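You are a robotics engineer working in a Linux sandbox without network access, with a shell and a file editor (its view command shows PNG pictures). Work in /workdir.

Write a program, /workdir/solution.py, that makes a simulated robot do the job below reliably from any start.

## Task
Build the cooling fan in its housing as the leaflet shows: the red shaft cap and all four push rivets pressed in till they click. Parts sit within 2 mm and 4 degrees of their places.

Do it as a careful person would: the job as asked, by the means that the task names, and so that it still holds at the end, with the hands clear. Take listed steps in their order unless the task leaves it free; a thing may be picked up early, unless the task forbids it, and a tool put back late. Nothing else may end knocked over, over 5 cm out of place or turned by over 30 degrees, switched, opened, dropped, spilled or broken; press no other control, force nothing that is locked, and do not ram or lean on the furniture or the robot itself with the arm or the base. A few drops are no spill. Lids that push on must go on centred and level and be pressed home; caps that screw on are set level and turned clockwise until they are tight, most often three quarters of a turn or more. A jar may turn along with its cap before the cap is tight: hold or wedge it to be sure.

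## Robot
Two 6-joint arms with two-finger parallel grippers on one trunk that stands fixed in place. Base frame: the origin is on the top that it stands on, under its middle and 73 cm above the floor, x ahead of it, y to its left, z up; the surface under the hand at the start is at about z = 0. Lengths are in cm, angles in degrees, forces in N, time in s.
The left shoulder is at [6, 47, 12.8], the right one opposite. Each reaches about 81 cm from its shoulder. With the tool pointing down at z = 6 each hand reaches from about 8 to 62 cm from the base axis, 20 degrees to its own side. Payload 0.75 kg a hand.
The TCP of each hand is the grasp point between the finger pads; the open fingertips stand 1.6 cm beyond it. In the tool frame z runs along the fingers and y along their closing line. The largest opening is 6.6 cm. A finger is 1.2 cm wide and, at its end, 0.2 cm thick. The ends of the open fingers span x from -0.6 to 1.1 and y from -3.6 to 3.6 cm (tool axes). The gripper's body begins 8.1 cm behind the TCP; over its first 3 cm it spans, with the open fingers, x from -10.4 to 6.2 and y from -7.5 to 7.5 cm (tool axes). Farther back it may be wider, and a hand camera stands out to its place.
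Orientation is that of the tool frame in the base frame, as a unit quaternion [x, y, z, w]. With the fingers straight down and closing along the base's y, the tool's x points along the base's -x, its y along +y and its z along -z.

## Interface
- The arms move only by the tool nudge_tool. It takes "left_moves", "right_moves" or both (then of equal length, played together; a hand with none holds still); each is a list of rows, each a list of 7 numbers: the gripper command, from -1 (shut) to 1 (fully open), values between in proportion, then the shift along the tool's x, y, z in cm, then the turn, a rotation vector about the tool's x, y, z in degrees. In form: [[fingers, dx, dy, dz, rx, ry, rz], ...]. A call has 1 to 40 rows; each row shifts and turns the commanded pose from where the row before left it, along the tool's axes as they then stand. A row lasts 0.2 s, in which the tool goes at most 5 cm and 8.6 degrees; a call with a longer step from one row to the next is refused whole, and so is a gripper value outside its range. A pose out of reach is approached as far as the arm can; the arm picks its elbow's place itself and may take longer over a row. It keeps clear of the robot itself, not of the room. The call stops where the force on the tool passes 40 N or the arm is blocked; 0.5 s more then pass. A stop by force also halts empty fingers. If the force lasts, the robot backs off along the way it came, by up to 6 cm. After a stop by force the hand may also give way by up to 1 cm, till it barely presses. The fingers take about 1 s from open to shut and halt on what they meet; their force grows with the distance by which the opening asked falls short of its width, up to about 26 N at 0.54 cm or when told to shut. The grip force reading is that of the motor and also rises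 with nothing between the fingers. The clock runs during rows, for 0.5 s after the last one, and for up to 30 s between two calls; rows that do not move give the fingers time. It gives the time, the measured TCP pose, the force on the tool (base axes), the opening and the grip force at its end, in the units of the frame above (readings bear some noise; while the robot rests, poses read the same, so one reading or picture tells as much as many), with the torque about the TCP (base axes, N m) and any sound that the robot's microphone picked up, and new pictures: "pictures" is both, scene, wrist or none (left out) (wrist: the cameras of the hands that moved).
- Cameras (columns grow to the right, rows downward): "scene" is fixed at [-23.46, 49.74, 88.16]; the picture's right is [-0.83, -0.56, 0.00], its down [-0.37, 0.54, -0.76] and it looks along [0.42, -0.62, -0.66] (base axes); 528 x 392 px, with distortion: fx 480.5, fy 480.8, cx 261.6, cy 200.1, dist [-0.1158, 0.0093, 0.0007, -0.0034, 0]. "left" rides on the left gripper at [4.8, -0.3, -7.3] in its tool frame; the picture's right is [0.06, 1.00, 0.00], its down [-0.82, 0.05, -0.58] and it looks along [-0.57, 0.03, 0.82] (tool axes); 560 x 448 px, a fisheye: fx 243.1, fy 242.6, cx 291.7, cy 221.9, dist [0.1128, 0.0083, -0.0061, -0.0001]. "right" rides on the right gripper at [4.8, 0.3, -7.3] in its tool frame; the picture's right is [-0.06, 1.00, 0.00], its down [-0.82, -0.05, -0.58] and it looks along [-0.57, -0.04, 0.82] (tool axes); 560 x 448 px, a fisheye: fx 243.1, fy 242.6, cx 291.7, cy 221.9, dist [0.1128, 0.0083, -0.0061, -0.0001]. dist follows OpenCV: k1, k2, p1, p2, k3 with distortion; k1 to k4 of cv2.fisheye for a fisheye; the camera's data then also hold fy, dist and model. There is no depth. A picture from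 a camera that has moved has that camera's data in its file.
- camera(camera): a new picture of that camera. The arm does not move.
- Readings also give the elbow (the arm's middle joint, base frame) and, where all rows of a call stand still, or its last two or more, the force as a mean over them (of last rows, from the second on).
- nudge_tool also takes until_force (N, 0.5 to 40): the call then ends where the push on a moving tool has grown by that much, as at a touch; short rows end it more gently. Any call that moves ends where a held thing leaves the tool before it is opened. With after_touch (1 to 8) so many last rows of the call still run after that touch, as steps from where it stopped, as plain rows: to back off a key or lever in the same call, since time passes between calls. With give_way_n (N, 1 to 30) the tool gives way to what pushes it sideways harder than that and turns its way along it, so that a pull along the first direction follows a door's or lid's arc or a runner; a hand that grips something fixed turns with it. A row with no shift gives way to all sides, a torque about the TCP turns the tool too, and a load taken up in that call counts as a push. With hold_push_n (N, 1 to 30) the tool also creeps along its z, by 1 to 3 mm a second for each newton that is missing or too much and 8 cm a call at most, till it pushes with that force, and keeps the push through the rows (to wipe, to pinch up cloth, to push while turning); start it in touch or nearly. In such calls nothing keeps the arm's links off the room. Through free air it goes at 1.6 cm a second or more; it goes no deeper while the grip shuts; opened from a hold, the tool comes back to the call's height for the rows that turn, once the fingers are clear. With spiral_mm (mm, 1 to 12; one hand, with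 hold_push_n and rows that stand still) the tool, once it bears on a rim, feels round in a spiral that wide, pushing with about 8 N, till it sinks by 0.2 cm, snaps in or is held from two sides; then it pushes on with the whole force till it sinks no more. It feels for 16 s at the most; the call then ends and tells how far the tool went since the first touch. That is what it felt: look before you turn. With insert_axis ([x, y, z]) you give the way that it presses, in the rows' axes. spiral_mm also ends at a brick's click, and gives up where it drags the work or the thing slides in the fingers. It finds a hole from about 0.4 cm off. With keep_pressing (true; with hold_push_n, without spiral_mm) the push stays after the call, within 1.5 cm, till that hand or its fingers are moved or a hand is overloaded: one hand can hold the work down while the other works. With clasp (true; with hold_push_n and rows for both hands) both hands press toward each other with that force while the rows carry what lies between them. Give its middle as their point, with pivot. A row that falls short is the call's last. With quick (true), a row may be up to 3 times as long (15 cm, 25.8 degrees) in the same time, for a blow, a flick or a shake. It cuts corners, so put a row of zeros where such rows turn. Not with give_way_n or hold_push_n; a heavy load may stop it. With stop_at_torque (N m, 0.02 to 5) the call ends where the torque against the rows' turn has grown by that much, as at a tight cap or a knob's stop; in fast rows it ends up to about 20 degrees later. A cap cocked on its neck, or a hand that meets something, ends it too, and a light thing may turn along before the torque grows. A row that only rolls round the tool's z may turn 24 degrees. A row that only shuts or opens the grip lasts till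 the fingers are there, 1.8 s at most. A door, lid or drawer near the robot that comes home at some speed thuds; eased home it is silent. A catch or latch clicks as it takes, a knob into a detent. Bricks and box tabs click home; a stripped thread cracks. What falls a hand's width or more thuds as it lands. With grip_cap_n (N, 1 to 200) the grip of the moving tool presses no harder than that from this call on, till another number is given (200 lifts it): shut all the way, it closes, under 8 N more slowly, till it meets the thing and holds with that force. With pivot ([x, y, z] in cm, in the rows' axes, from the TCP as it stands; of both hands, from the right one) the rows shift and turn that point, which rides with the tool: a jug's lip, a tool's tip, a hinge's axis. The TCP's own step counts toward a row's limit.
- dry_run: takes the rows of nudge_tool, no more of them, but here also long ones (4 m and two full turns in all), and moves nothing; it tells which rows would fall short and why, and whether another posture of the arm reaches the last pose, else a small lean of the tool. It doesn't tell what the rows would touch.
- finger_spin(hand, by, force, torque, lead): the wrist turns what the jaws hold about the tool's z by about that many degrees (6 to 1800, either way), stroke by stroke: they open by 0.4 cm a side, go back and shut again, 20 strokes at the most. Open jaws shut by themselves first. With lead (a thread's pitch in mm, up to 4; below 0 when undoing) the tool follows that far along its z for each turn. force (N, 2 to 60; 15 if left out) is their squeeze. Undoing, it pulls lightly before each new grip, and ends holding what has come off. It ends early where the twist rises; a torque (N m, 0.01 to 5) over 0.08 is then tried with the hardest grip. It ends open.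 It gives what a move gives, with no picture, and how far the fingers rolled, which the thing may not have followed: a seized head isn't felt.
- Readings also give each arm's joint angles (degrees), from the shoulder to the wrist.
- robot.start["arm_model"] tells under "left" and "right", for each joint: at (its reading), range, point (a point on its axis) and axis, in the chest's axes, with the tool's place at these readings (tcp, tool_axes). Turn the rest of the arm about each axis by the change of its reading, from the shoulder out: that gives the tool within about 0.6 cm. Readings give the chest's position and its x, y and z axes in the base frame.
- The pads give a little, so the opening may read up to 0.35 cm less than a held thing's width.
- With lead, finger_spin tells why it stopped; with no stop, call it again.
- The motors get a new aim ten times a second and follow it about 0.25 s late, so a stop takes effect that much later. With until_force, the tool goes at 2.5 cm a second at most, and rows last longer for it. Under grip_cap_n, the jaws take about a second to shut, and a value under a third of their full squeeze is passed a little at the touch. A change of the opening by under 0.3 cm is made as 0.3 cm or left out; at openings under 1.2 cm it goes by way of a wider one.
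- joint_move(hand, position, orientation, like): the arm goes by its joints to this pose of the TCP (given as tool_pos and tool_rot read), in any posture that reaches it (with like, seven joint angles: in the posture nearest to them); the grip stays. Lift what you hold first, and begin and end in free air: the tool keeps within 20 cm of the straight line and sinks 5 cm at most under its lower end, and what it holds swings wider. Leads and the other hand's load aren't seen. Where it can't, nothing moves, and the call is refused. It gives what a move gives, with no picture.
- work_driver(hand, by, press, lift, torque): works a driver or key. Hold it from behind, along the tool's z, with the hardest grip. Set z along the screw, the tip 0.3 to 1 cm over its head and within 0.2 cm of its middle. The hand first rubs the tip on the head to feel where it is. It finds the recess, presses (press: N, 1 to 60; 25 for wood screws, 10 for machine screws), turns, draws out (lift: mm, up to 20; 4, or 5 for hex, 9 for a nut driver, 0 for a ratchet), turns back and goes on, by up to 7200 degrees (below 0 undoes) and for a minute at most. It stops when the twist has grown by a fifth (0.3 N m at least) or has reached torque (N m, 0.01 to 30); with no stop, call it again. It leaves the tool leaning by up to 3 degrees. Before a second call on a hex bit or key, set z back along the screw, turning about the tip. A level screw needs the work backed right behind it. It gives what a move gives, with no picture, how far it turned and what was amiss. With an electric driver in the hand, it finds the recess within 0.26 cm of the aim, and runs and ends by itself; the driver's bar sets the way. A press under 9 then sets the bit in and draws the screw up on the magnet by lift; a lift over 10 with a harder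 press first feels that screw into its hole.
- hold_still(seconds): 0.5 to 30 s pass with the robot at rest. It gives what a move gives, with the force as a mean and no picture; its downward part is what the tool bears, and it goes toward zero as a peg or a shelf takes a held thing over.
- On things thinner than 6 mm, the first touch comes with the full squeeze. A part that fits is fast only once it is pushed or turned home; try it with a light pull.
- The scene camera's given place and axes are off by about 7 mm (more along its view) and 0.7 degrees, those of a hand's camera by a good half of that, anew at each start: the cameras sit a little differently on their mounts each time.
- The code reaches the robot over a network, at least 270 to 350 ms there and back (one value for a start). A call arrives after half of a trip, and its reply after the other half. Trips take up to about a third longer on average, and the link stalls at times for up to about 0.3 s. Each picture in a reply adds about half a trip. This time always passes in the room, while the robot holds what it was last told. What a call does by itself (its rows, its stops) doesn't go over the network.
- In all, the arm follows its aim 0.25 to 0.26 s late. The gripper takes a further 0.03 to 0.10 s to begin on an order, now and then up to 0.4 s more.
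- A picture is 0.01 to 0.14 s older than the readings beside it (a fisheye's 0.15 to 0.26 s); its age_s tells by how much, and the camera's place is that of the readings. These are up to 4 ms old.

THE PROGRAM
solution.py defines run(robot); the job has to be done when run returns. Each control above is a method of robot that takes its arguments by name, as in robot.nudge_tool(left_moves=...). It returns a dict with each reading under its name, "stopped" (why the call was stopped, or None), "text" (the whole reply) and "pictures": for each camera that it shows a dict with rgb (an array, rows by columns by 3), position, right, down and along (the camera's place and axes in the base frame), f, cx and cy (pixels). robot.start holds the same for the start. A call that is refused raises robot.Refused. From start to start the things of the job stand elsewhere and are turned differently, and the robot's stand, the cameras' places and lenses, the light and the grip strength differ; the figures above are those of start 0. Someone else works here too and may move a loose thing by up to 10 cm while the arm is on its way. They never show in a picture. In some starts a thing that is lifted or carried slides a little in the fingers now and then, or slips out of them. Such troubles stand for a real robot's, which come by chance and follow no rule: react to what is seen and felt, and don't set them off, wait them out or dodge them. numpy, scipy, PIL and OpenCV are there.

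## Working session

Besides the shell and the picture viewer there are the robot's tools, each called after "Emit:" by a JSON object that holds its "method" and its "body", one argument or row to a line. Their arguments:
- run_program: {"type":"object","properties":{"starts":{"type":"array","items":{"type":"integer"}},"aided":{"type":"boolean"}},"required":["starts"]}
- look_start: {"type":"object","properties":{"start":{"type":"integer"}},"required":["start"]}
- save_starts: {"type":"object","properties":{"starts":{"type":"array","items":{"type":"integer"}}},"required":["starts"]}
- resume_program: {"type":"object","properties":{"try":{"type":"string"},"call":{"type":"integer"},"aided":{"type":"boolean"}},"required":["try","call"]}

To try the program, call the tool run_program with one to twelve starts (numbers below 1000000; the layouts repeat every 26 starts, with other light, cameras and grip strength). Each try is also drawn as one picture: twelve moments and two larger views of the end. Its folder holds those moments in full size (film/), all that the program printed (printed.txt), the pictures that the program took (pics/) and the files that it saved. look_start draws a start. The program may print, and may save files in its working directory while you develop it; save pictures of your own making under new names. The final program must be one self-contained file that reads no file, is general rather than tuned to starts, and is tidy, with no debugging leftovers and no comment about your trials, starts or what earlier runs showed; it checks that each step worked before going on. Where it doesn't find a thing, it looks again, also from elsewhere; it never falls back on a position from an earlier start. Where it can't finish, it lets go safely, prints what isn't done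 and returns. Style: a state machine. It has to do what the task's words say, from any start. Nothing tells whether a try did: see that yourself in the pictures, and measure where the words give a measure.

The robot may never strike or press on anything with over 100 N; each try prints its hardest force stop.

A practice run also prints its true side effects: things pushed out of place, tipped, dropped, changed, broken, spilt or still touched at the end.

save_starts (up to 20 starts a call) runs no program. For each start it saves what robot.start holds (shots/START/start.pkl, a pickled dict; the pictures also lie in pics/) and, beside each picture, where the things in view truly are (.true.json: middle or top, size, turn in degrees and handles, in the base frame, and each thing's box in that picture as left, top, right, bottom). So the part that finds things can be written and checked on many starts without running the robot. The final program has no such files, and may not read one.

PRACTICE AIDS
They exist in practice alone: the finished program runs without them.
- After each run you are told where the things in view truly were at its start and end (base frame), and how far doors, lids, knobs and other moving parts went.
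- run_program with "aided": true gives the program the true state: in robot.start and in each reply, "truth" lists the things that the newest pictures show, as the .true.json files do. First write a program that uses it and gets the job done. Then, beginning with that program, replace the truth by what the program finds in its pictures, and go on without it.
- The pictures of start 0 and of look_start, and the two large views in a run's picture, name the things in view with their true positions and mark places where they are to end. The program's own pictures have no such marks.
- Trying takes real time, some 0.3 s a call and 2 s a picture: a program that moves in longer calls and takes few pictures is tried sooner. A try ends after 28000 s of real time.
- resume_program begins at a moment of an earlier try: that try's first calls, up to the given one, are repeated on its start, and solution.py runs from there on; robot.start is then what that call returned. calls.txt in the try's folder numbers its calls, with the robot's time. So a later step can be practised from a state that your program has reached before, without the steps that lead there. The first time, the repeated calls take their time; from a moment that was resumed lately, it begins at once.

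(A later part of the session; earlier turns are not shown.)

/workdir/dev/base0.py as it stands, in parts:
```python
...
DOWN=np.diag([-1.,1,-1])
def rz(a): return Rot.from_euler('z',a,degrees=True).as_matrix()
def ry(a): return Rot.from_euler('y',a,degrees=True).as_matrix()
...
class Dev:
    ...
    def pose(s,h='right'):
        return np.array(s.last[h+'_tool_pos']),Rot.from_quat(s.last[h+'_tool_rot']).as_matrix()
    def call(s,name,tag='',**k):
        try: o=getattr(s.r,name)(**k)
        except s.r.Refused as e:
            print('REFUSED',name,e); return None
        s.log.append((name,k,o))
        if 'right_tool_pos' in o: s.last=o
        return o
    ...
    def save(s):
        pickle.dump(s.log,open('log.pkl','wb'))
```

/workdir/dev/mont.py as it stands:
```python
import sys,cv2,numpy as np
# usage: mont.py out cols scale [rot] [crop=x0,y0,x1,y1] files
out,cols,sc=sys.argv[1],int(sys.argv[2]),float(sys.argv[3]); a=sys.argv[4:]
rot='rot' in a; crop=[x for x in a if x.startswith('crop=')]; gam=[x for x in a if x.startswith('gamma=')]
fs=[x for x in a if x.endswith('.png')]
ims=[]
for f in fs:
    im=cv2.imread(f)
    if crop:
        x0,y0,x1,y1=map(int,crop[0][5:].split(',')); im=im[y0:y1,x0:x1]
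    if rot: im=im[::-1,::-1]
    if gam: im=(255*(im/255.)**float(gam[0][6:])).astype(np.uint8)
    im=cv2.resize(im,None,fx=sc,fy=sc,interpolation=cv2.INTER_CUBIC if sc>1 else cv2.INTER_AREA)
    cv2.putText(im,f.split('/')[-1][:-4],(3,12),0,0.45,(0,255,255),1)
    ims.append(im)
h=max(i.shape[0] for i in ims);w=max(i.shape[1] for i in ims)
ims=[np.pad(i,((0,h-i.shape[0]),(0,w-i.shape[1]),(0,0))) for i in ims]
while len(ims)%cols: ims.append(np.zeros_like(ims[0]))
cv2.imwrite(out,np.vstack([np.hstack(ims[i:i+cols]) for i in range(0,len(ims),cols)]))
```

View /tmp/a.png

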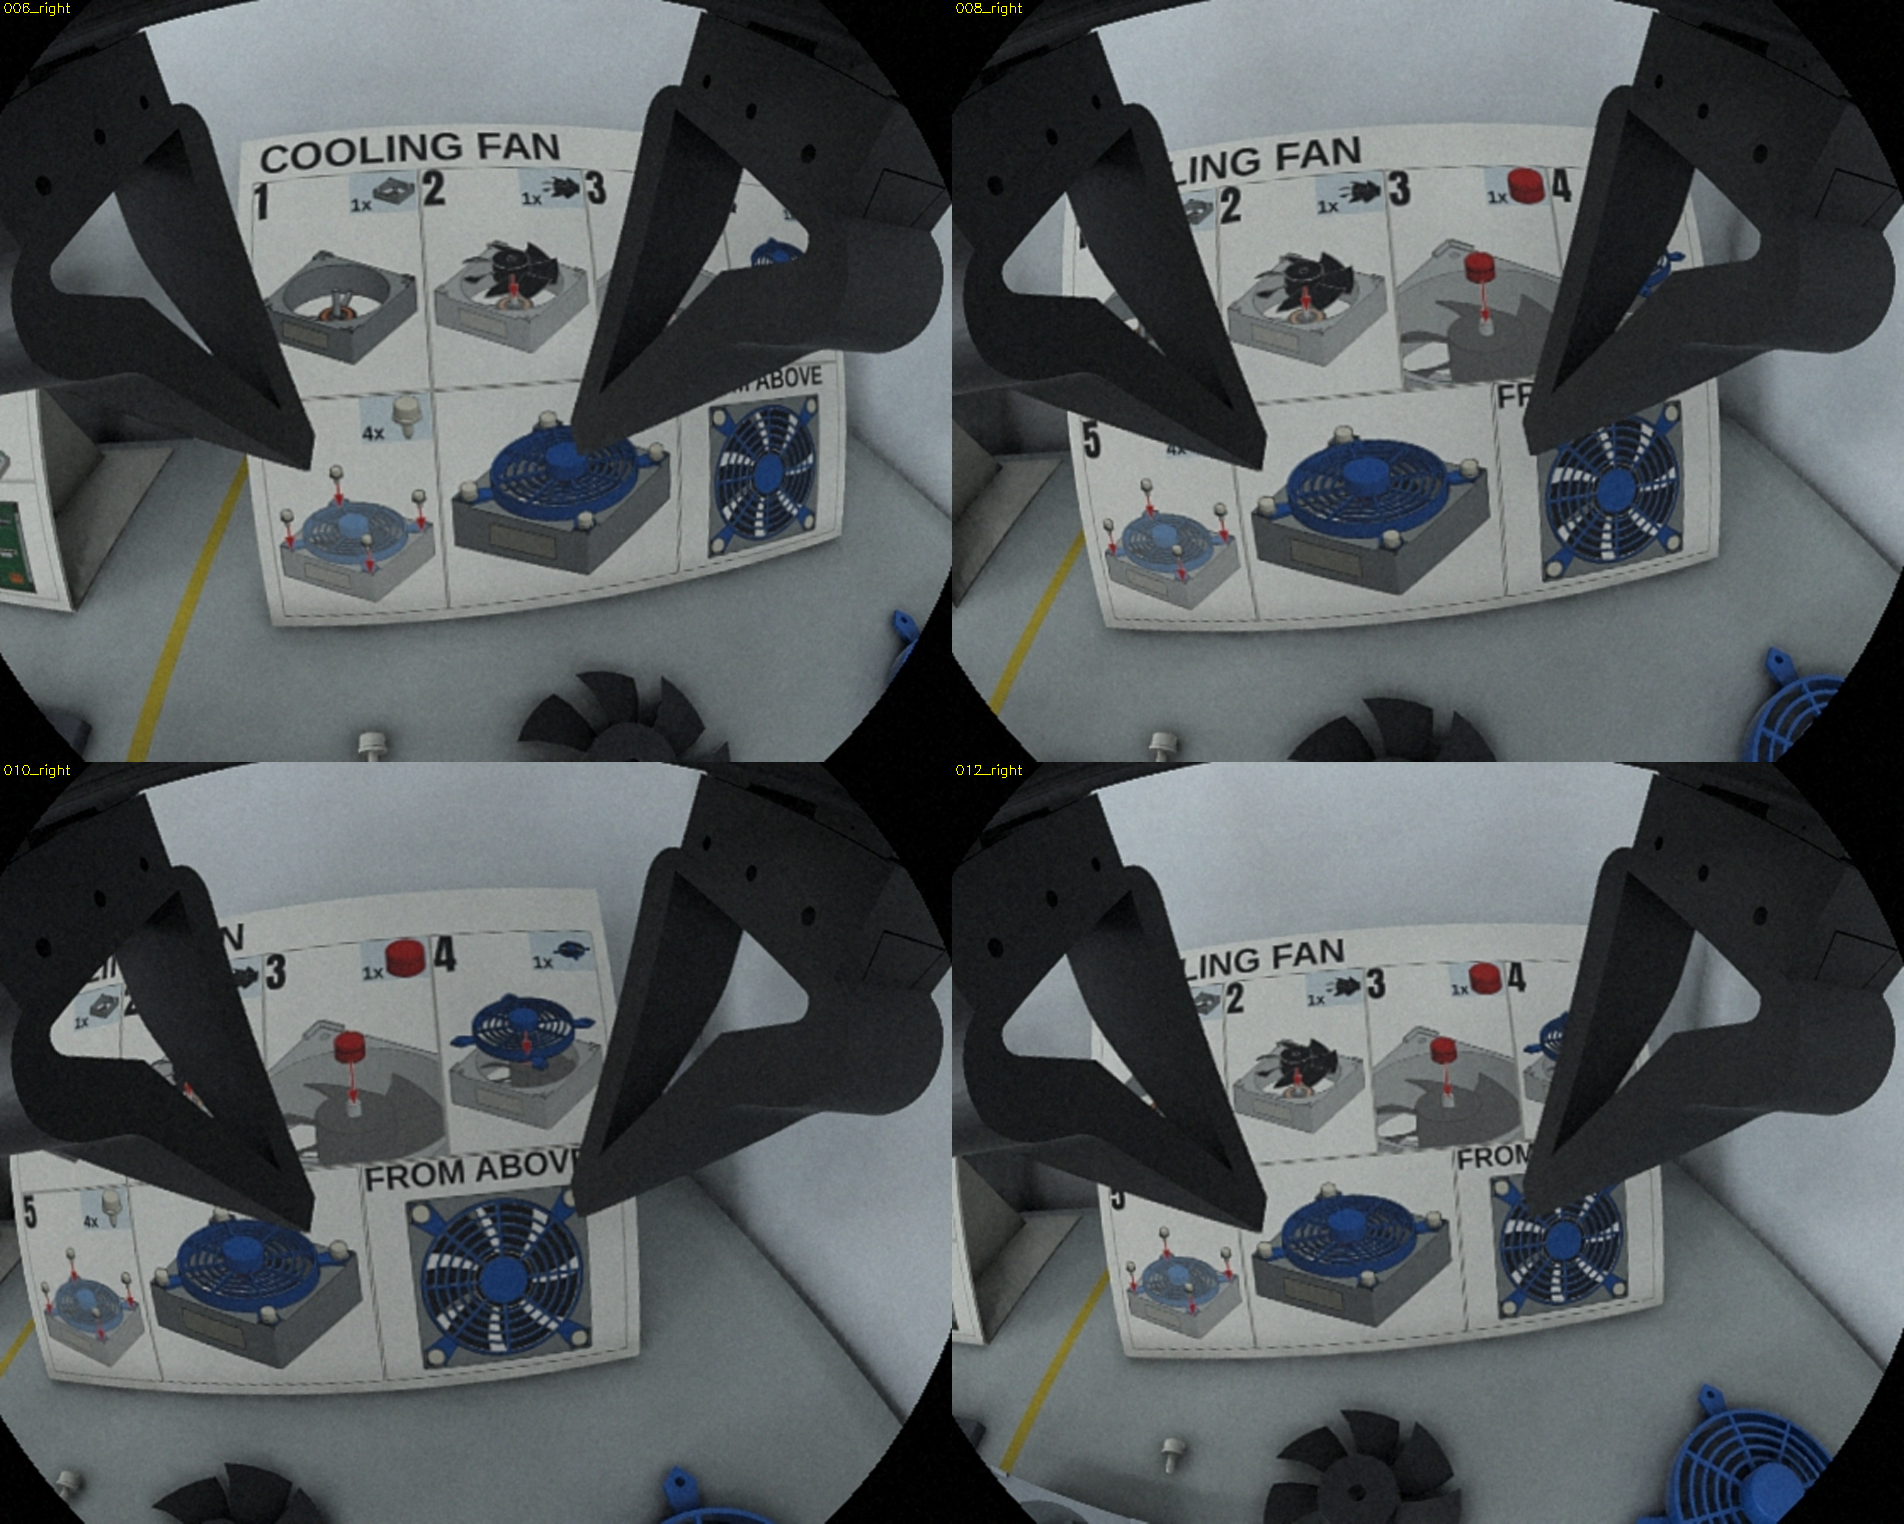

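View /tmp/b.png

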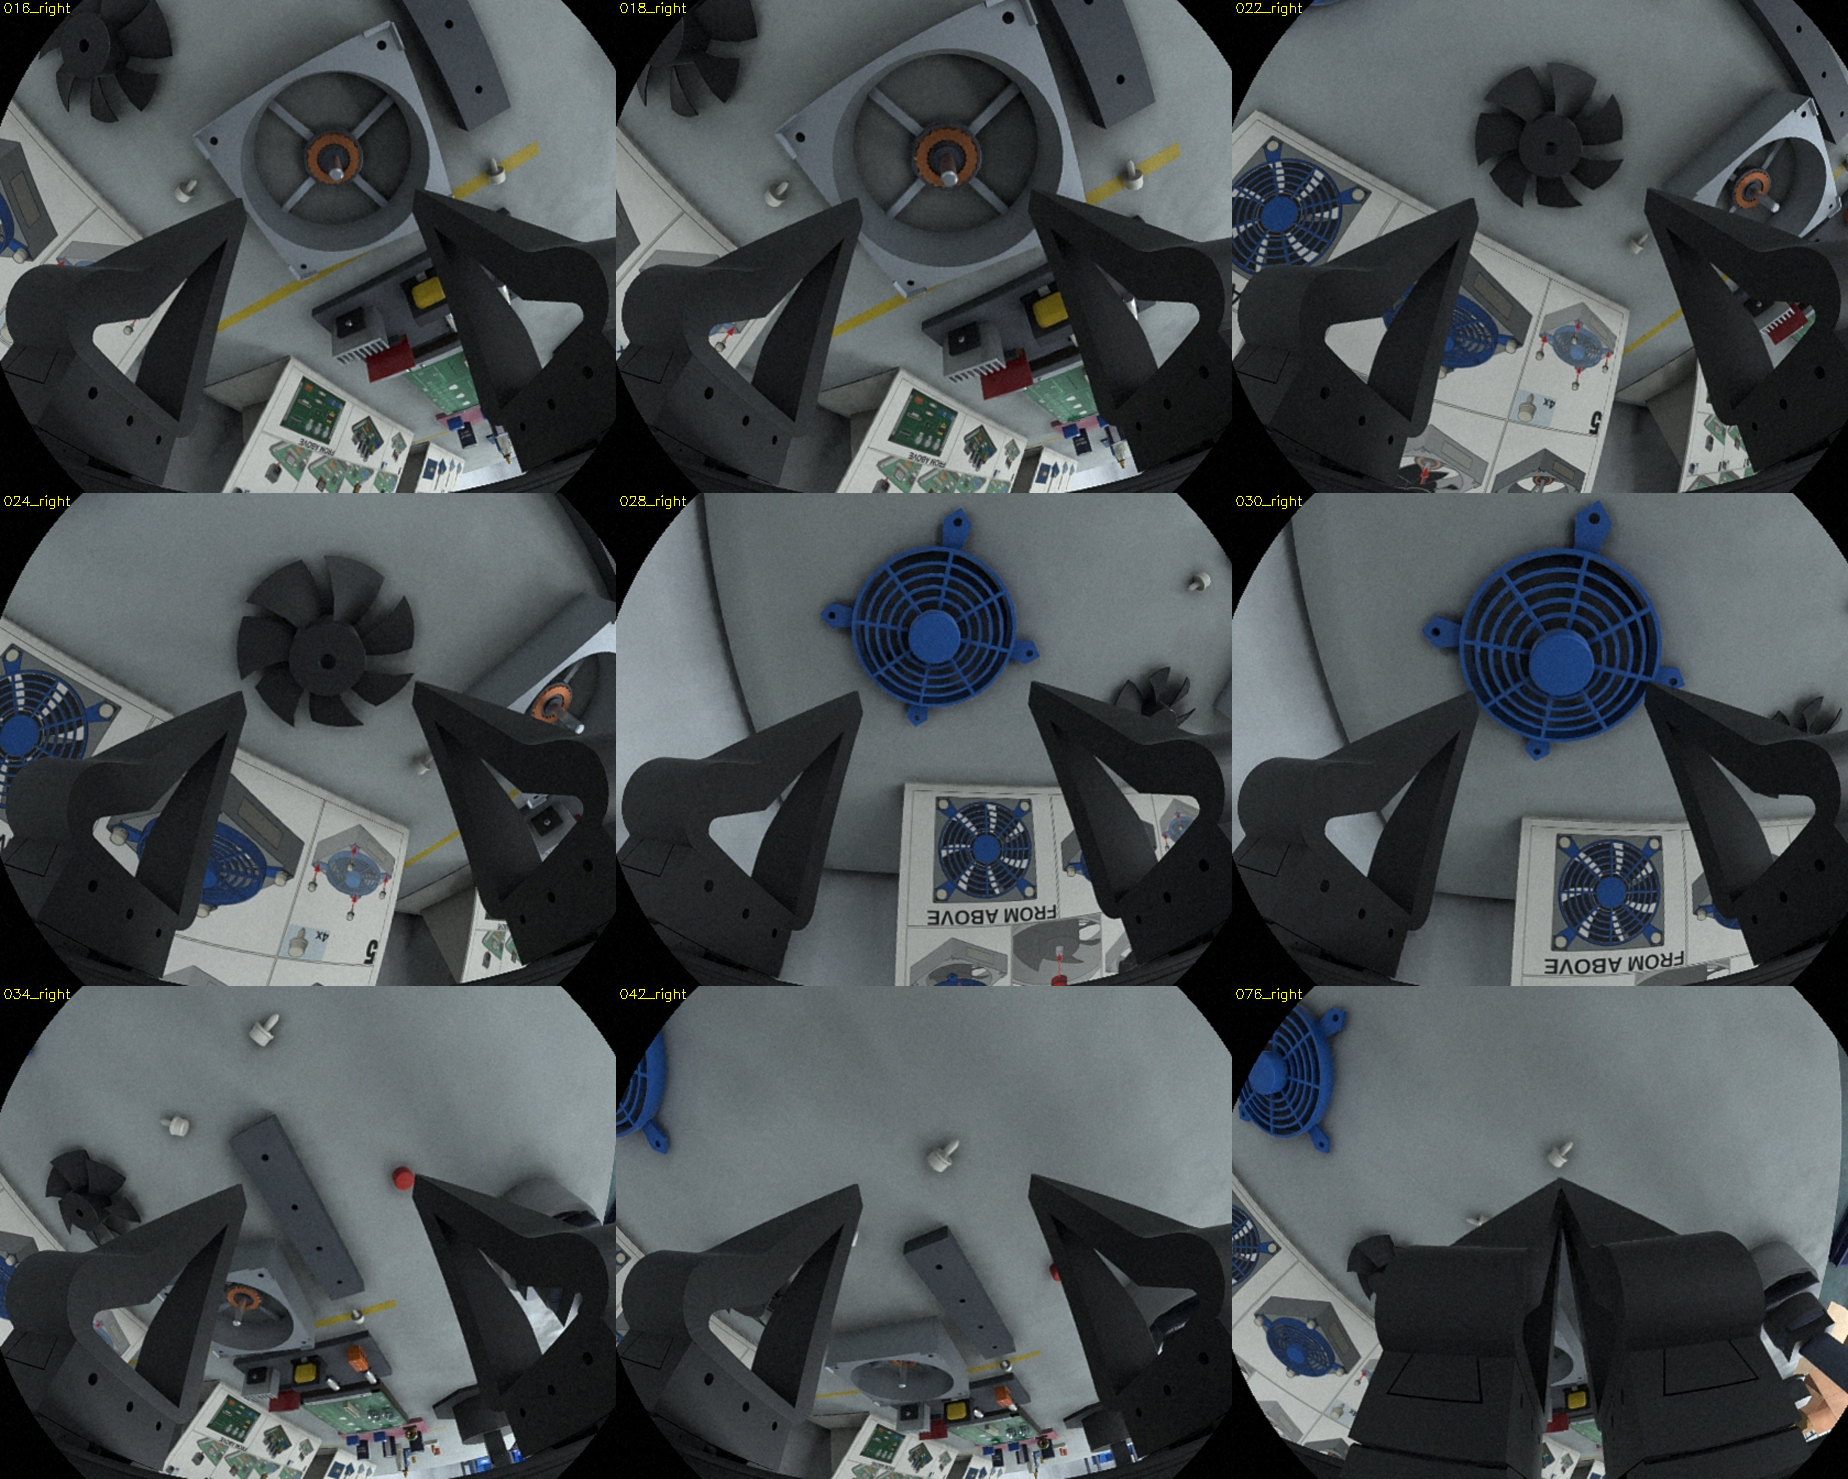

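```bash
cd /workdir; cat dev/base0.py > solution.py; cat >> solution.py <<'E'
def run(robot):
    d=Dev(robot)
    def go2(p,R,**k):
        # track the commanded pose
        p=np.array(p,float)
        rows=d.rows(d.cp,d.cR,p,R,d.grip['right'],3,6)
        o=d.call('nudge_tool',right_moves=rows,pictures='none',**k); d.cp,d.cR=p,R
        p1,R1=d.pose()
        print('go',p,'err',p1-p,Rot.from_matrix(R1@R.T).as_rotvec(degrees=True),'F',d.last['right_ft_force'],'t',d.last['t'],o and o['stopped'])
    d.cp,d.cR=d.pose()
    def look(c,yaw,tilt,back,up=0):
        R=rz(yaw)@ry(-tilt)@DOWN
        p=np.array(c)-R[:,2]*back+[0,0,up]
        go2(p,R); d.call('camera',camera='right')
    g=[31.7,-41.8,2]
    go2([31.7,-41.8,12],rz(10)@DOWN)
    look(g,10,0,3); look(g,10,15,4); look(g,10,35,6);look(g,40,35,6); look(g,55,0,3); look(g,100,0,3)
    go2([33,-30,14],rz(40)@DOWN)
    r=[37.2,-20,2]
    look(r,40,0,3); look(r,40,20,4); look(r,40,35,6,0.5); look(r,80,0,3); look(r,0,0,3)
    go2([33,-15,14],rz(60)@DOWN)
    h=[29.7,-3.3,4]
    look(h,60,0,3); look(h,60,15,4); look(h,60,35,6.5,0.5); look(h,82,35,7,0.5); look(h,82,0,3); look(h,37,0,3); look(h,0,0,3); look(h,127,0,3)
    look([24,-7.5,3.5],60,0,3);look([24,-7.5,3.5],60,35,3)
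    go2([24.3,-21.1,12],rz(43)@DOWN)
    v=[24.3,-21.1,0.7]
    look(v,43,0,2.5); look(v,43,30,2.5);look(v,133,0,2.5)
    go2([24.3,-21.1,10],rz(0)@DOWN)
    go2([10.5,-9.7,8],rz(0)@DOWN)
    look([10.5,-9.7,0.6],0,0,3)
    d.save()
E
```

```text
(no output)
```

Emit:
{"method": "run_program", "body": {
  "starts": [0]
}}

```text
start 0: the program ran to its end; ended at 89 s after 56 calls; force stops 0; side effects: none; picture: runs/005_start0/film.png
truly, at the start (base frame, cm): fan housing middle [29.7, -3.3, 2.1], turned 82.0 degrees; fan rotor middle [37.2, -20.0, 1.2], turned -90.0 degrees; finger guard middle [31.7, -41.8, 1.4], turned -52.0 degrees; shaft cap middle [10.5, -9.7, 0.6], turned 146.0 degrees; push rivet middle [24.3, -21.1, 0.7], turned -47.0 degrees; push rivet middle [19.6, 4.3, 0.7], turned -92.0 degrees; push rivet middle [39.9, -8.2, 0.7], turned -178.0 degrees; push rivet middle [14.9, -23.2, 0.7], turned -159.0 degrees; pink parts pad middle [30.0, 55.5, 0.6], turned -90.0 degrees; power board leaflet middle [57.4, 35.0, 13.3], turned -90.0 degrees; control card middle [36.5, 17.9, 3.2], turned 180.0 degrees; cartridge fuse middle [28.5, 17.8, 1.7], turned -90.0 degrees; cartridge fuse middle [22.5, 17.8, 1.7], turned -90.0 degrees; grey parts pad middle [30.0, 14.5, 1.1], turned -90.0 degrees; finned rectifier middle [37.0, 11.3, 3.0], turned 0.0 degrees; cooling fan leaflet middle [56.9, -22.8, 13.3], turned -91.0 degrees
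truly, at the end (base frame, cm): fan housing middle [29.7, -3.3, 2.1], turned 82.0 degrees; fan rotor middle [37.2, -20.0, 1.2], turned -90.0 degrees; finger guard middle [31.7, -41.8, 1.4], turned -52.0 degrees; shaft cap middle [10.5, -9.7, 0.6], turned 146.0 degrees; push rivet middle [24.3, -21.1, 0.7], turned -47.0 degrees; push rivet middle [19.6, 4.3, 0.7], turned -92.0 degrees; push rivet middle [39.9, -8.2, 0.7], turned -178.0 degrees; push rivet middle [14.9, -23.2, 0.7], turned -159.0 degrees; rivet rack middle [19.0, -9.0, 0.8], turned -90.0 degrees; pink parts pad middle [30.0, 55.5, 0.6], turned -90.0 degrees; power board leaflet middle [57.4, 35.0, 13.3], turned -90.0 degrees; terminal block middle [22.0, 11.2, 2.0], turned -90.0 degrees; board transformer middle [29.0, 11.2, 2.9], turned 0.0 degrees; grey parts pad middle [30.0, 14.5, 1.1], turned -90.0 degrees; cartridge fuse middle [22.5, 17.8, 1.7], turned -90.0 degrees; finned rectifier middle [37.0, 11.3, 3.0], turned 0.0 degrees
 [-0.15 -0.21 -0.33] F [-4.0, -2.4, 0.2] t 13.3 None
go [ 31.7 -41.8   5. ] err [-0.1  -0.28 -0.03] [-0.41  0.05 -0.83] F [-2.5, -1.4, -0.1] t 16.3 None
go [ 33. -30.  14.] err [-0.06 -0.42 -0.21] [-0.54 -0.2   0.24] F [-3.1, -2.5, -1.5] t 20.2 None
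go [ 37.2 -20.    5. ] err [ 0.02 -0.62 -0.09] [-0.8   0.2  -0.01] F [-3.3, -3.2, 0.9] t 22.0 None
go [ 36.15 -20.88   5.76] err [ 0.33 -0.31 -0.43] [-0.93  0.44 -0.12] F [4.0, 3.3, 0.0] t 24.3 None
go [ 34.56 -22.21   7.41] err [ 0.42 -0.23 -0.31] [-0.89  0.27 -0.25] F [3.8, 2.8, -1.3] t 26.3 None
go [ 37.2 -20.    5. ] err [ 0.16 -0.55 -0.17] [-0.73 -0.02 -0.8 ] F [-4.2, -3.5, -0.5] t 29.6 None
go [ 37.2 -20.    5. ] err [ 0.16 -0.43 -0.16] [-0.92  0.11  0.34] F [-3.4, -3.8, 0.3] t 33.8 None
go [ 33. -15.  14.] err [ 0.14 -0.42 -1.25] [-2.25  0.69 -0.67] F [0.1, -0.1, -2.8] t 37.2 None
go [29.7 -3.3  7. ] err [ 0.3  -0.62 -0.45] [-1.22 -0.18  0.1 ] F [-3.6, -7.1, 0.0] t 39.1 None
go [29.18 -4.2   7.86] err [ 0.53 -0.32 -1.14] [-1.98 -0.05 -0.25] F [4.1, 6.6, -0.7] t 41.2 None
go [27.84 -6.53  9.82] err [ 0.57 -0.35 -0.89] [-1.69 -0.21 -0.12] F [3.4, 4.3, -0.8] t 43.5 None
go [29.14 -7.28 10.23] err [-0.15 -0.3  -0.51] [-0.99 -0.47  0.26] F [-3.1, -3.6, 1.1] t 45.8 None
go [29.7 -3.3  7. ] err [ 0.41 -0.61 -0.51] [-1.17 -0.41 -0.11] F [-4.1, -6.1, -0.3] t 48.5 None
go [29.7 -3.3  7. ] err [ 0.39 -0.47 -0.55] [-1.27 -0.18  0.09] F [-1.9, -3.8, -1.1] t 51.5 None
go [29.7 -3.3  7. ] err [ 0.44 -0.44 -0.48] [-1.26 -0.46  0.11] F [-2.5, -4.7, -0.3] t 54.5 None
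go [29.7 -3.3  7. ] err [ 0.37 -0.34 -0.51] [-1.13 -0.21 -0.64] F [-2.6, -5.1, 0.2] t 60.4 None
go [24.  -7.5  6.5] err [ 0.6  -0.27 -0.96] [-1.42 -0.29 -0.25] F [3.1, 5.7, -0.5] t 64.4 None
go [23.14 -8.99  5.96] err [ 0.65 -0.35 -0.68] [-1.6  -0.37 -0.52] F [3.0, 4.3, -1.0] t 67.2 None
go [ 24.3 -21.1  12. ] err [-0.04 -0.2  -0.68] [-1.49  0.03  0.18] F [-1.2, -0.2, -2.8] t 70.1 None
go [ 24.3 -21.1   3.2] err [0.33 0.16 0.32] [-0.37 -0.64  0.18] F [-0.4, 2.3, 2.3] t 71.6 None
go [ 23.39 -21.95   2.87] err [ 0.55 -0.22 -0.12] [-1.14 -0.13 -0.72] F [2.8, 2.5, -0.8] t 74.0 None
go [ 24.3 -21.1   3.2] err [ 0.3  -0.5  -0.12] [-0.75 -0.3  -1.05] F [-2.1, -3.8, -0.2] t 78.6 None
go [ 24.3 -21.1  10. ] err [ 0.11 -0.5  -0.66] [-1.6   0.23  0.  ] F [0.8, 0.2, -2.6] t 84.7 None
go [10.5 -9.7  8. ] err [ 3.95 -3.57  0.26] [-1.26 -0.69  0.  ] F [-1.7, -4.9, 0.0] t 86.8 None
go [10.5 -9.7  3.6] err [ 4.03 -3.12  0.71] [-0.34 -0.92 -0.11] F [0.1, 1.4, 2.4] t 88.1 None
```

```bash
cd /workdir; P=runs/005_start0/pics; ls $P/*right.png | tr '\n' ' '; F=($(ls $P/*right.png)); python3 dev/mont.py /tmp/a.png 3 1.6 gamma=0.7 crop=90,0,490,330 ${F[1]} ${F[3]} ${F[4]} ${F[7]} ${F[8]} ${F[9]};  python3 dev/mont.py /tmp/b.png 3 1.5 gamma=0.8 crop=70,0,510,330 ${F[12]} ${F[13]} ${F[15]} ${F[16]} ${F[20]} ${F[21]}; python3 dev/mont.py /tmp/c.png 3 4 gamma=0.8 crop=220,100,370,230 ${F[22]} ${F[23]} ${F[24]}
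```

```text
runs/005_start0/pics/000_right.png runs/005_start0/pics/003_right.png runs/005_start0/pics/006_right.png runs/005_start0/pics/008_right.png runs/005_start0/pics/010_right.png runs/005_start0/pics/013_right.png runs/005_start0/pics/016_right.png runs/005_start0/pics/020_right.png runs/005_start0/pics/022_right.png runs/005_start0/pics/024_right.png runs/005_start0/pics/027_right.png runs/005_start0/pics/029_right.png runs/005_start0/pics/033_right.png runs/005_start0/pics/035_right.png runs/005_start0/pics/038_right.png runs/005_start0/pics/040_right.png runs/005_start0/pics/042_right.png runs/005_start0/pics/045_right.png runs/005_start0/pics/048_right.png runs/005_start0/pics/051_right.png runs/005_start0/pics/053_right.png runs/005_start0/pics/056_right.png runs/005_start0/pics/059_right.png runs/005_start0/pics/062_right.png runs/005_start0/pics/064_right.png runs/005_start0/pics/070_right.png 
```

View /tmp/a.png

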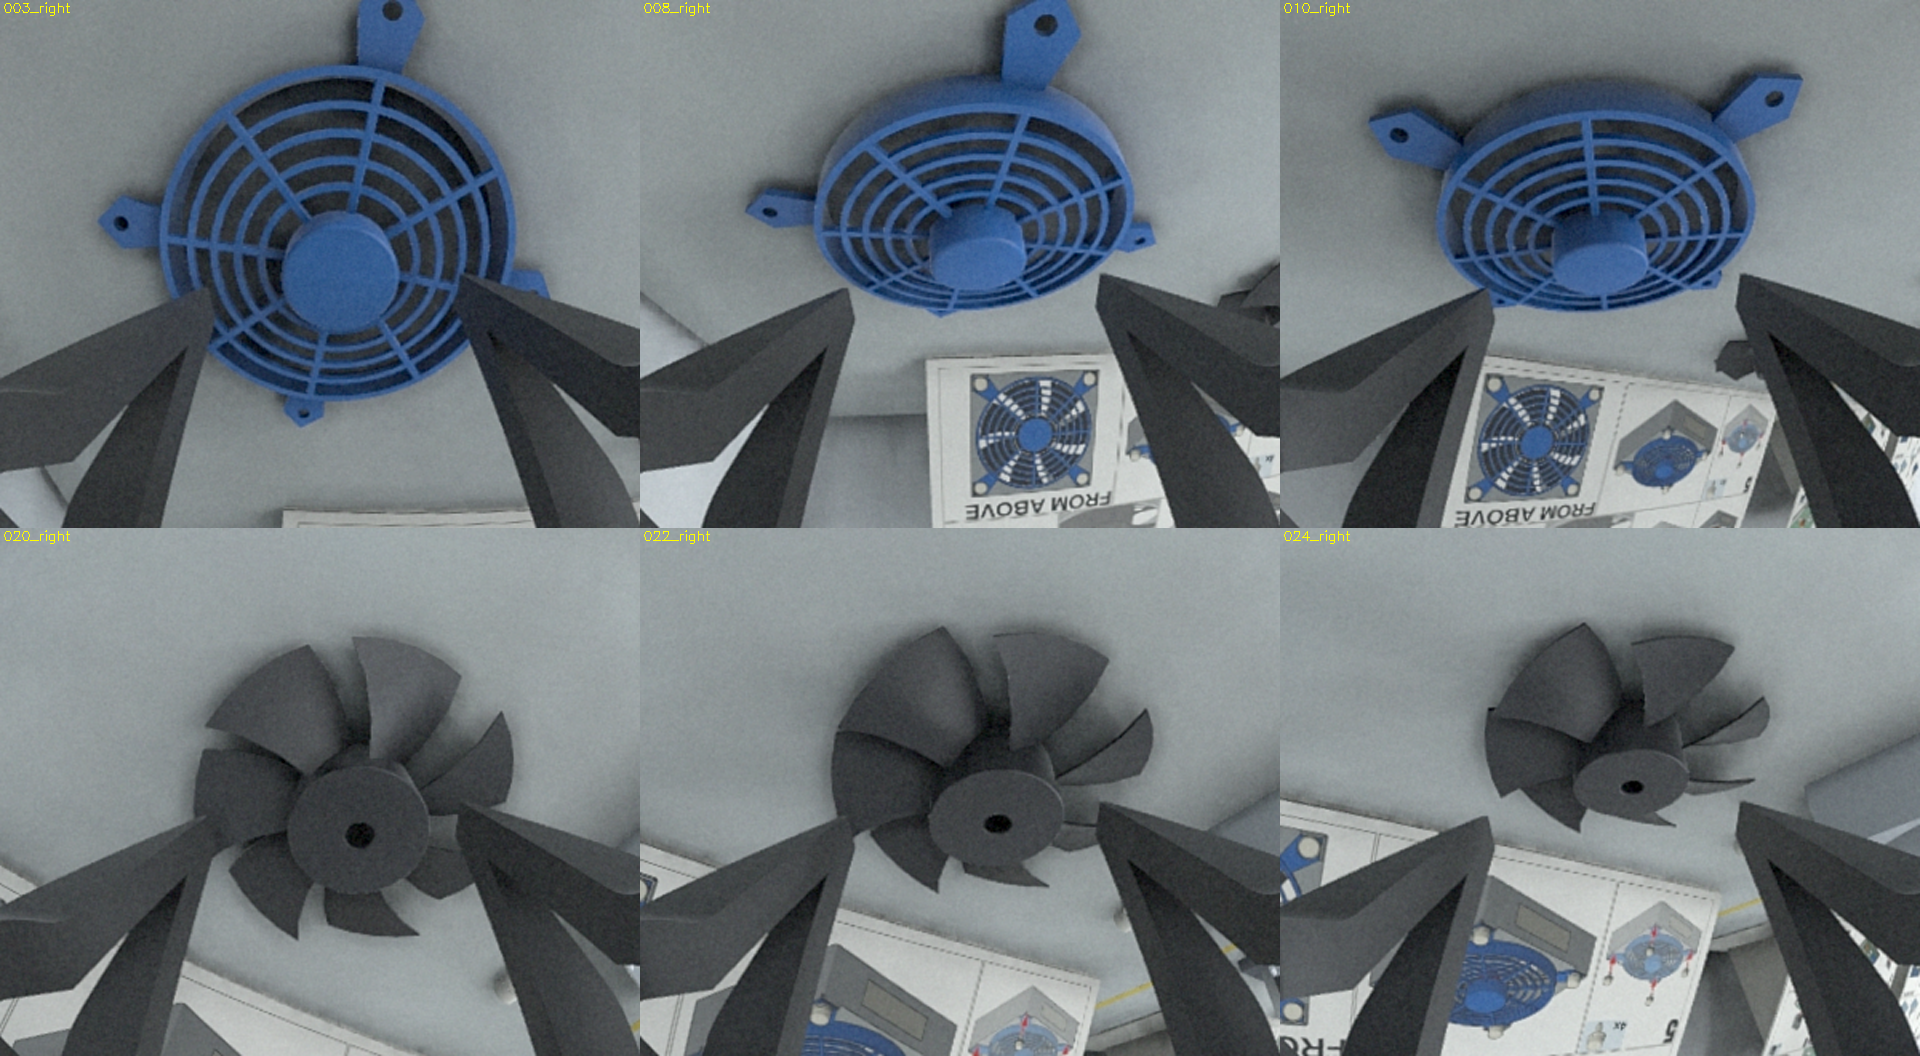

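View /tmp/b.png

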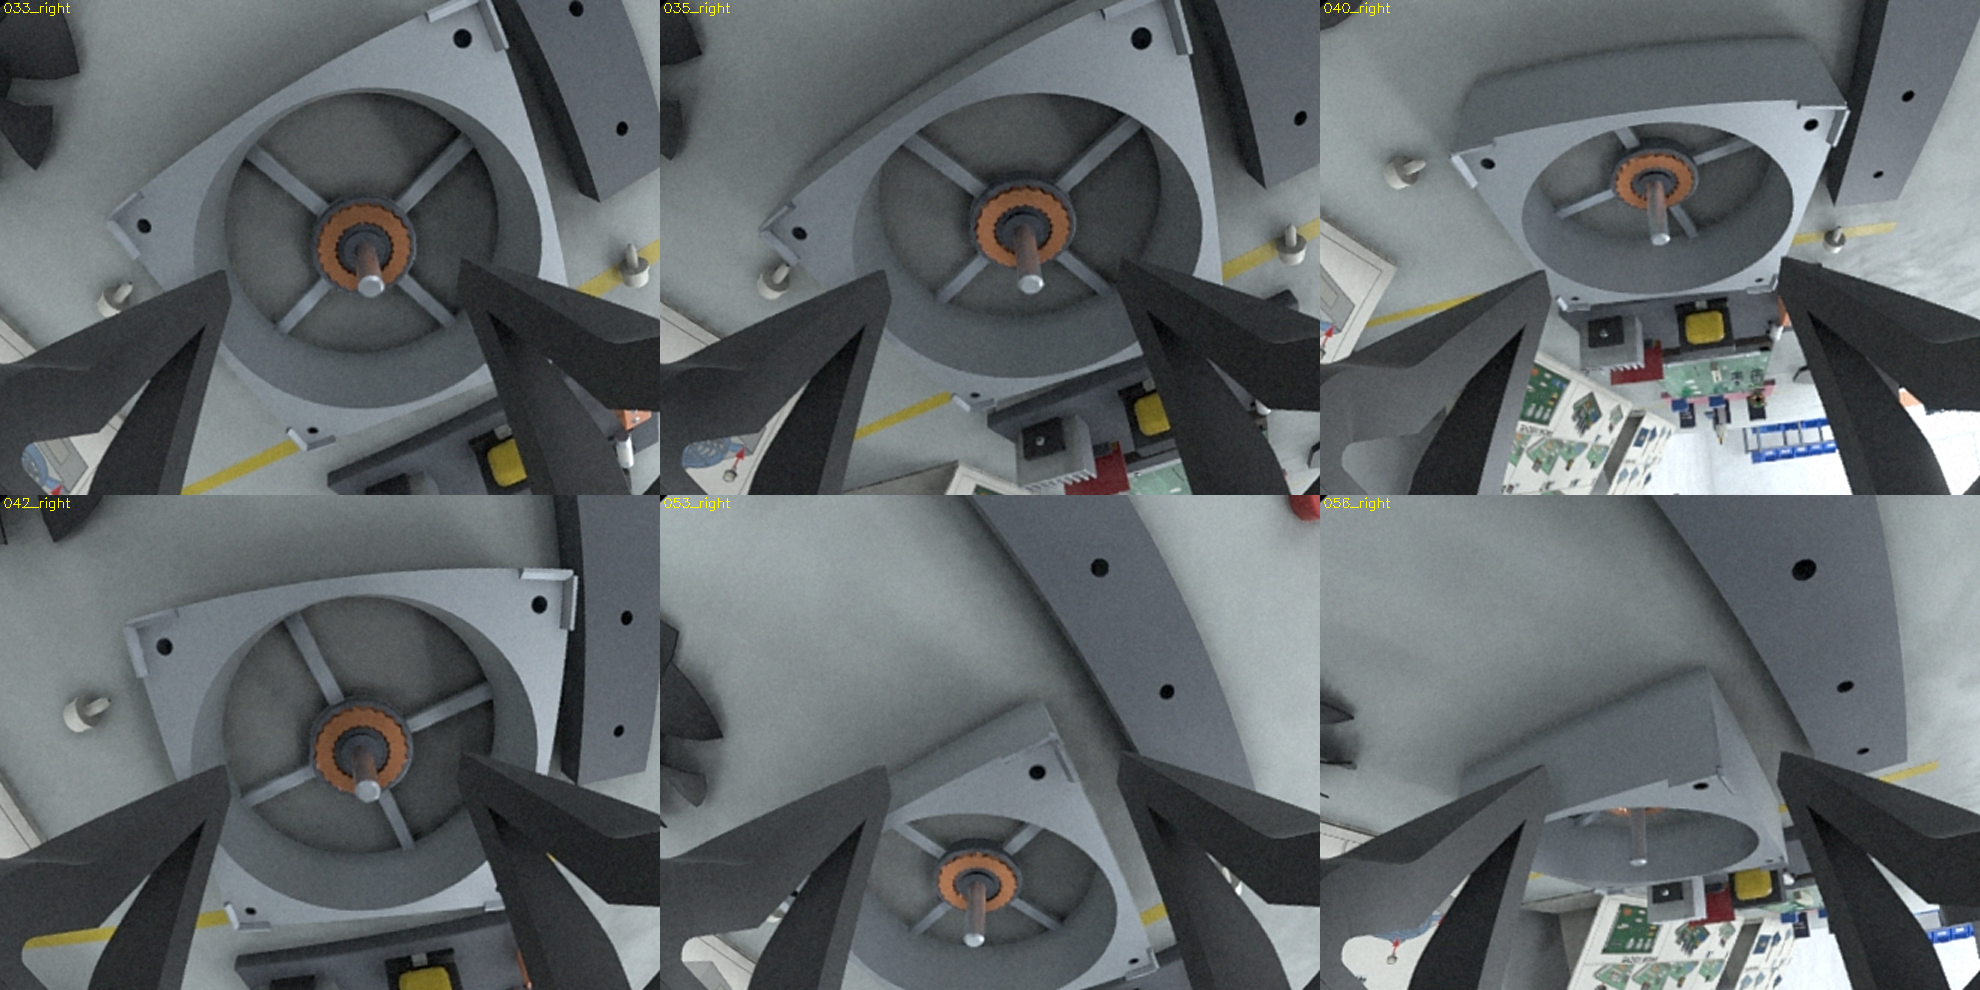

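View /tmp/c.png

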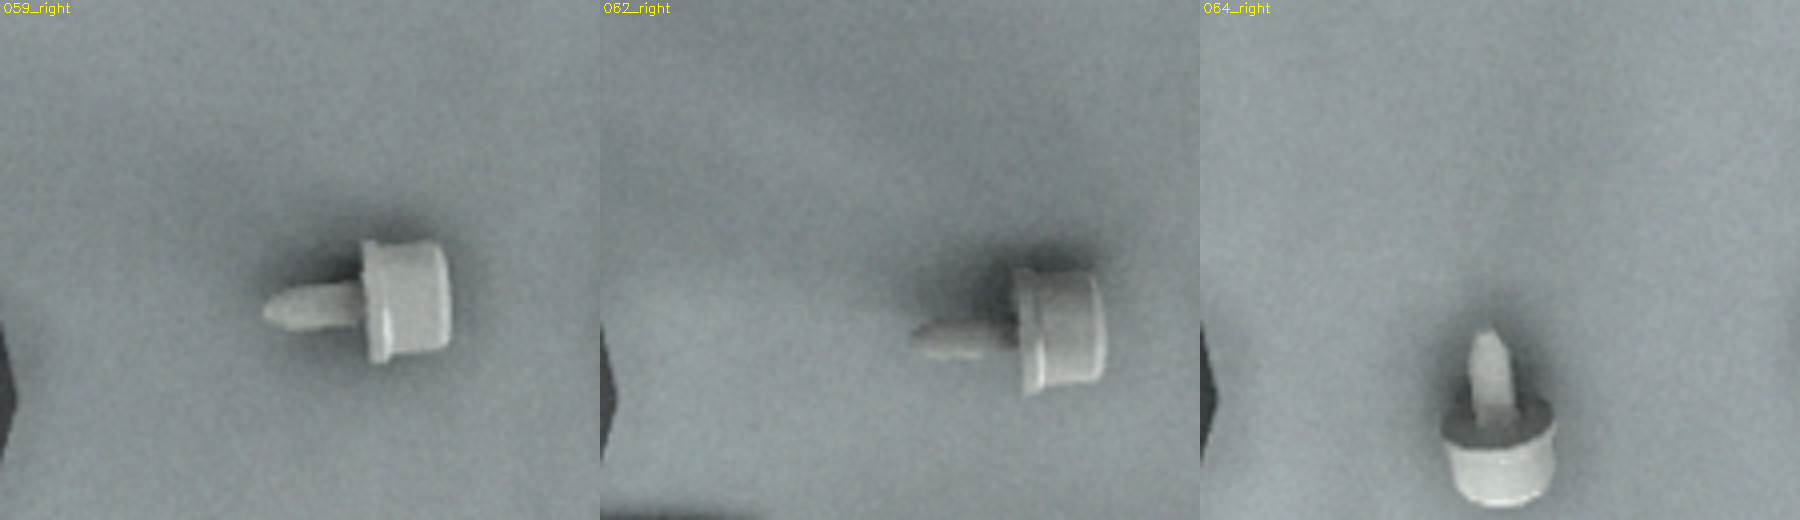

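```bash
cd /workdir; cat > dev/geo0.py <<'E'
import numpy as np, cv2, pickle
from scipy.spatial.transform import Rotation as Rot
from scipy import ndimage as ndi
from scipy.optimize import least_squares
np.set_printoptions(precision=2,suppress=True,linewidth=170)
def rz(a): return Rot.from_euler('z',a,degrees=True).as_matrix()
def rv(v): return Rot.from_rotvec(v,degrees=True).as_matrix()
def lg(R): return Rot.from_matrix(R).as_rotvec(degrees=True)
class Cam:
    def __init__(s,pic):
        s.rgb=pic['rgb']; s.f=np.array([pic['f'],pic['fy']]); s.c=np.array([pic['cx'],pic['cy']]); s.k=pic['dist']
        s.R=Rot.from_matrix(np.column_stack([pic['right'],pic['down'],pic['along']])).as_matrix(); s.p=np.array(pic['position'],float)
    def pix(s,P):
        r=np.hypot(P[...,0],P[...,1])+1e-9; t=np.arctan2(r,P[...,2]); t2=t*t; k=s.k
        d=t*(1+t2*(k[0]+t2*(k[1]+t2*(k[2]+t2*k[3]))))
        return P[...,:2]*(d/r)[...,None]*s.f+s.c
    def ray(s,uv):
        m=(np.asarray(uv,float)-s.c)/s.f; d=np.linalg.norm(m,axis=-1)+1e-9; t=d.copy(); k=s.k
        for _ in range(12):
            t2=t*t; t=d/(1+t2*(k[0]+t2*(k[1]+t2*(k[2]+t2*k[3]))))
        return np.concatenate([m*(np.sin(t)/d)[...,None],np.cos(t)[...,None]],-1)
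    def proj(s,P): return s.pix((P-s.p)@s.R)
    def hit(s,uv,z):
        r=s.ray(uv)@s.R.T; return s.p+r*((z-s.p[2])/r[...,2])[...,None]
def load(run):
    log=pickle.load(open(f'runs/{run}/log.pkl','rb')); out=[]; last=None
    for n,k,o in log:
        if 'right_tool_pos' in o: last=o
        if 'right' in o.get('pictures',{}):
            c=Cam(o['pictures']['right']); c.rd=last; out.append(c)
    return out
E
cat > /tmp/t1.py <<'E'
import sys; sys.path.insert(0,'dev')
from geo0 import *
cs=load('005_start0')
H=np.array([29.7,-3.3,0]);Rh=rz(82)
def circ(c,r,z,n=60):
    a=np.linspace(0,2*np.pi,n,endpoint=False); return np.c_[c[0]+r*np.cos(a),c[1]+r*np.sin(a),np.full(n,z)]
ims=[]
for i in [12,13,15,16,17,19]:
    c=cs[i]; im=cv2.resize(c.rgb[:,:,::-1],None,fx=1.2,fy=1.2)
    P=[circ((0,0),5.6,3.4),circ((0,0),5.6,0),circ((0,0),.3,4.2,10)]+[circ((a*5.25,b*5.25),.25,3.4,8) for a in(-1,1) for b in(-1,1)]
    for u in c.proj(np.vstack(P)@Rh.T+H): cv2.circle(im,tuple(np.round(u*1.2).astype(int)),1,(0,255,0),-1)
    ims.append(im[:380])
cv2.imwrite('/tmp/a.png',np.vstack([np.hstack(ims[:3]),np.hstack(ims[3:])]))
for c in cs[:3]:
    p=np.array(c.rd['right_tool_pos']);R=Rot.from_quat(c.rd['right_tool_rot']).as_matrix()
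    print(R.T@(c.p-p), (R.T@c.R).round(4).tolist())
E
python3 /tmp/t1.py
```

```text
[ 4.73  0.35 -7.27] [[-0.0614, -0.8164, -0.5742], [0.9981, -0.0502, -0.0354], [0.0001, -0.5753, 0.818]]
[ 4.7   0.33 -7.23] [[-0.0603, -0.8162, -0.5746], [0.9982, -0.0497, -0.0341], [-0.0007, -0.5756, 0.8177]]
[ 4.75  0.34 -7.26] [[-0.062, -0.8172, -0.573], [0.9981, -0.0508, -0.0354], [-0.0002, -0.5741, 0.8188]]
```

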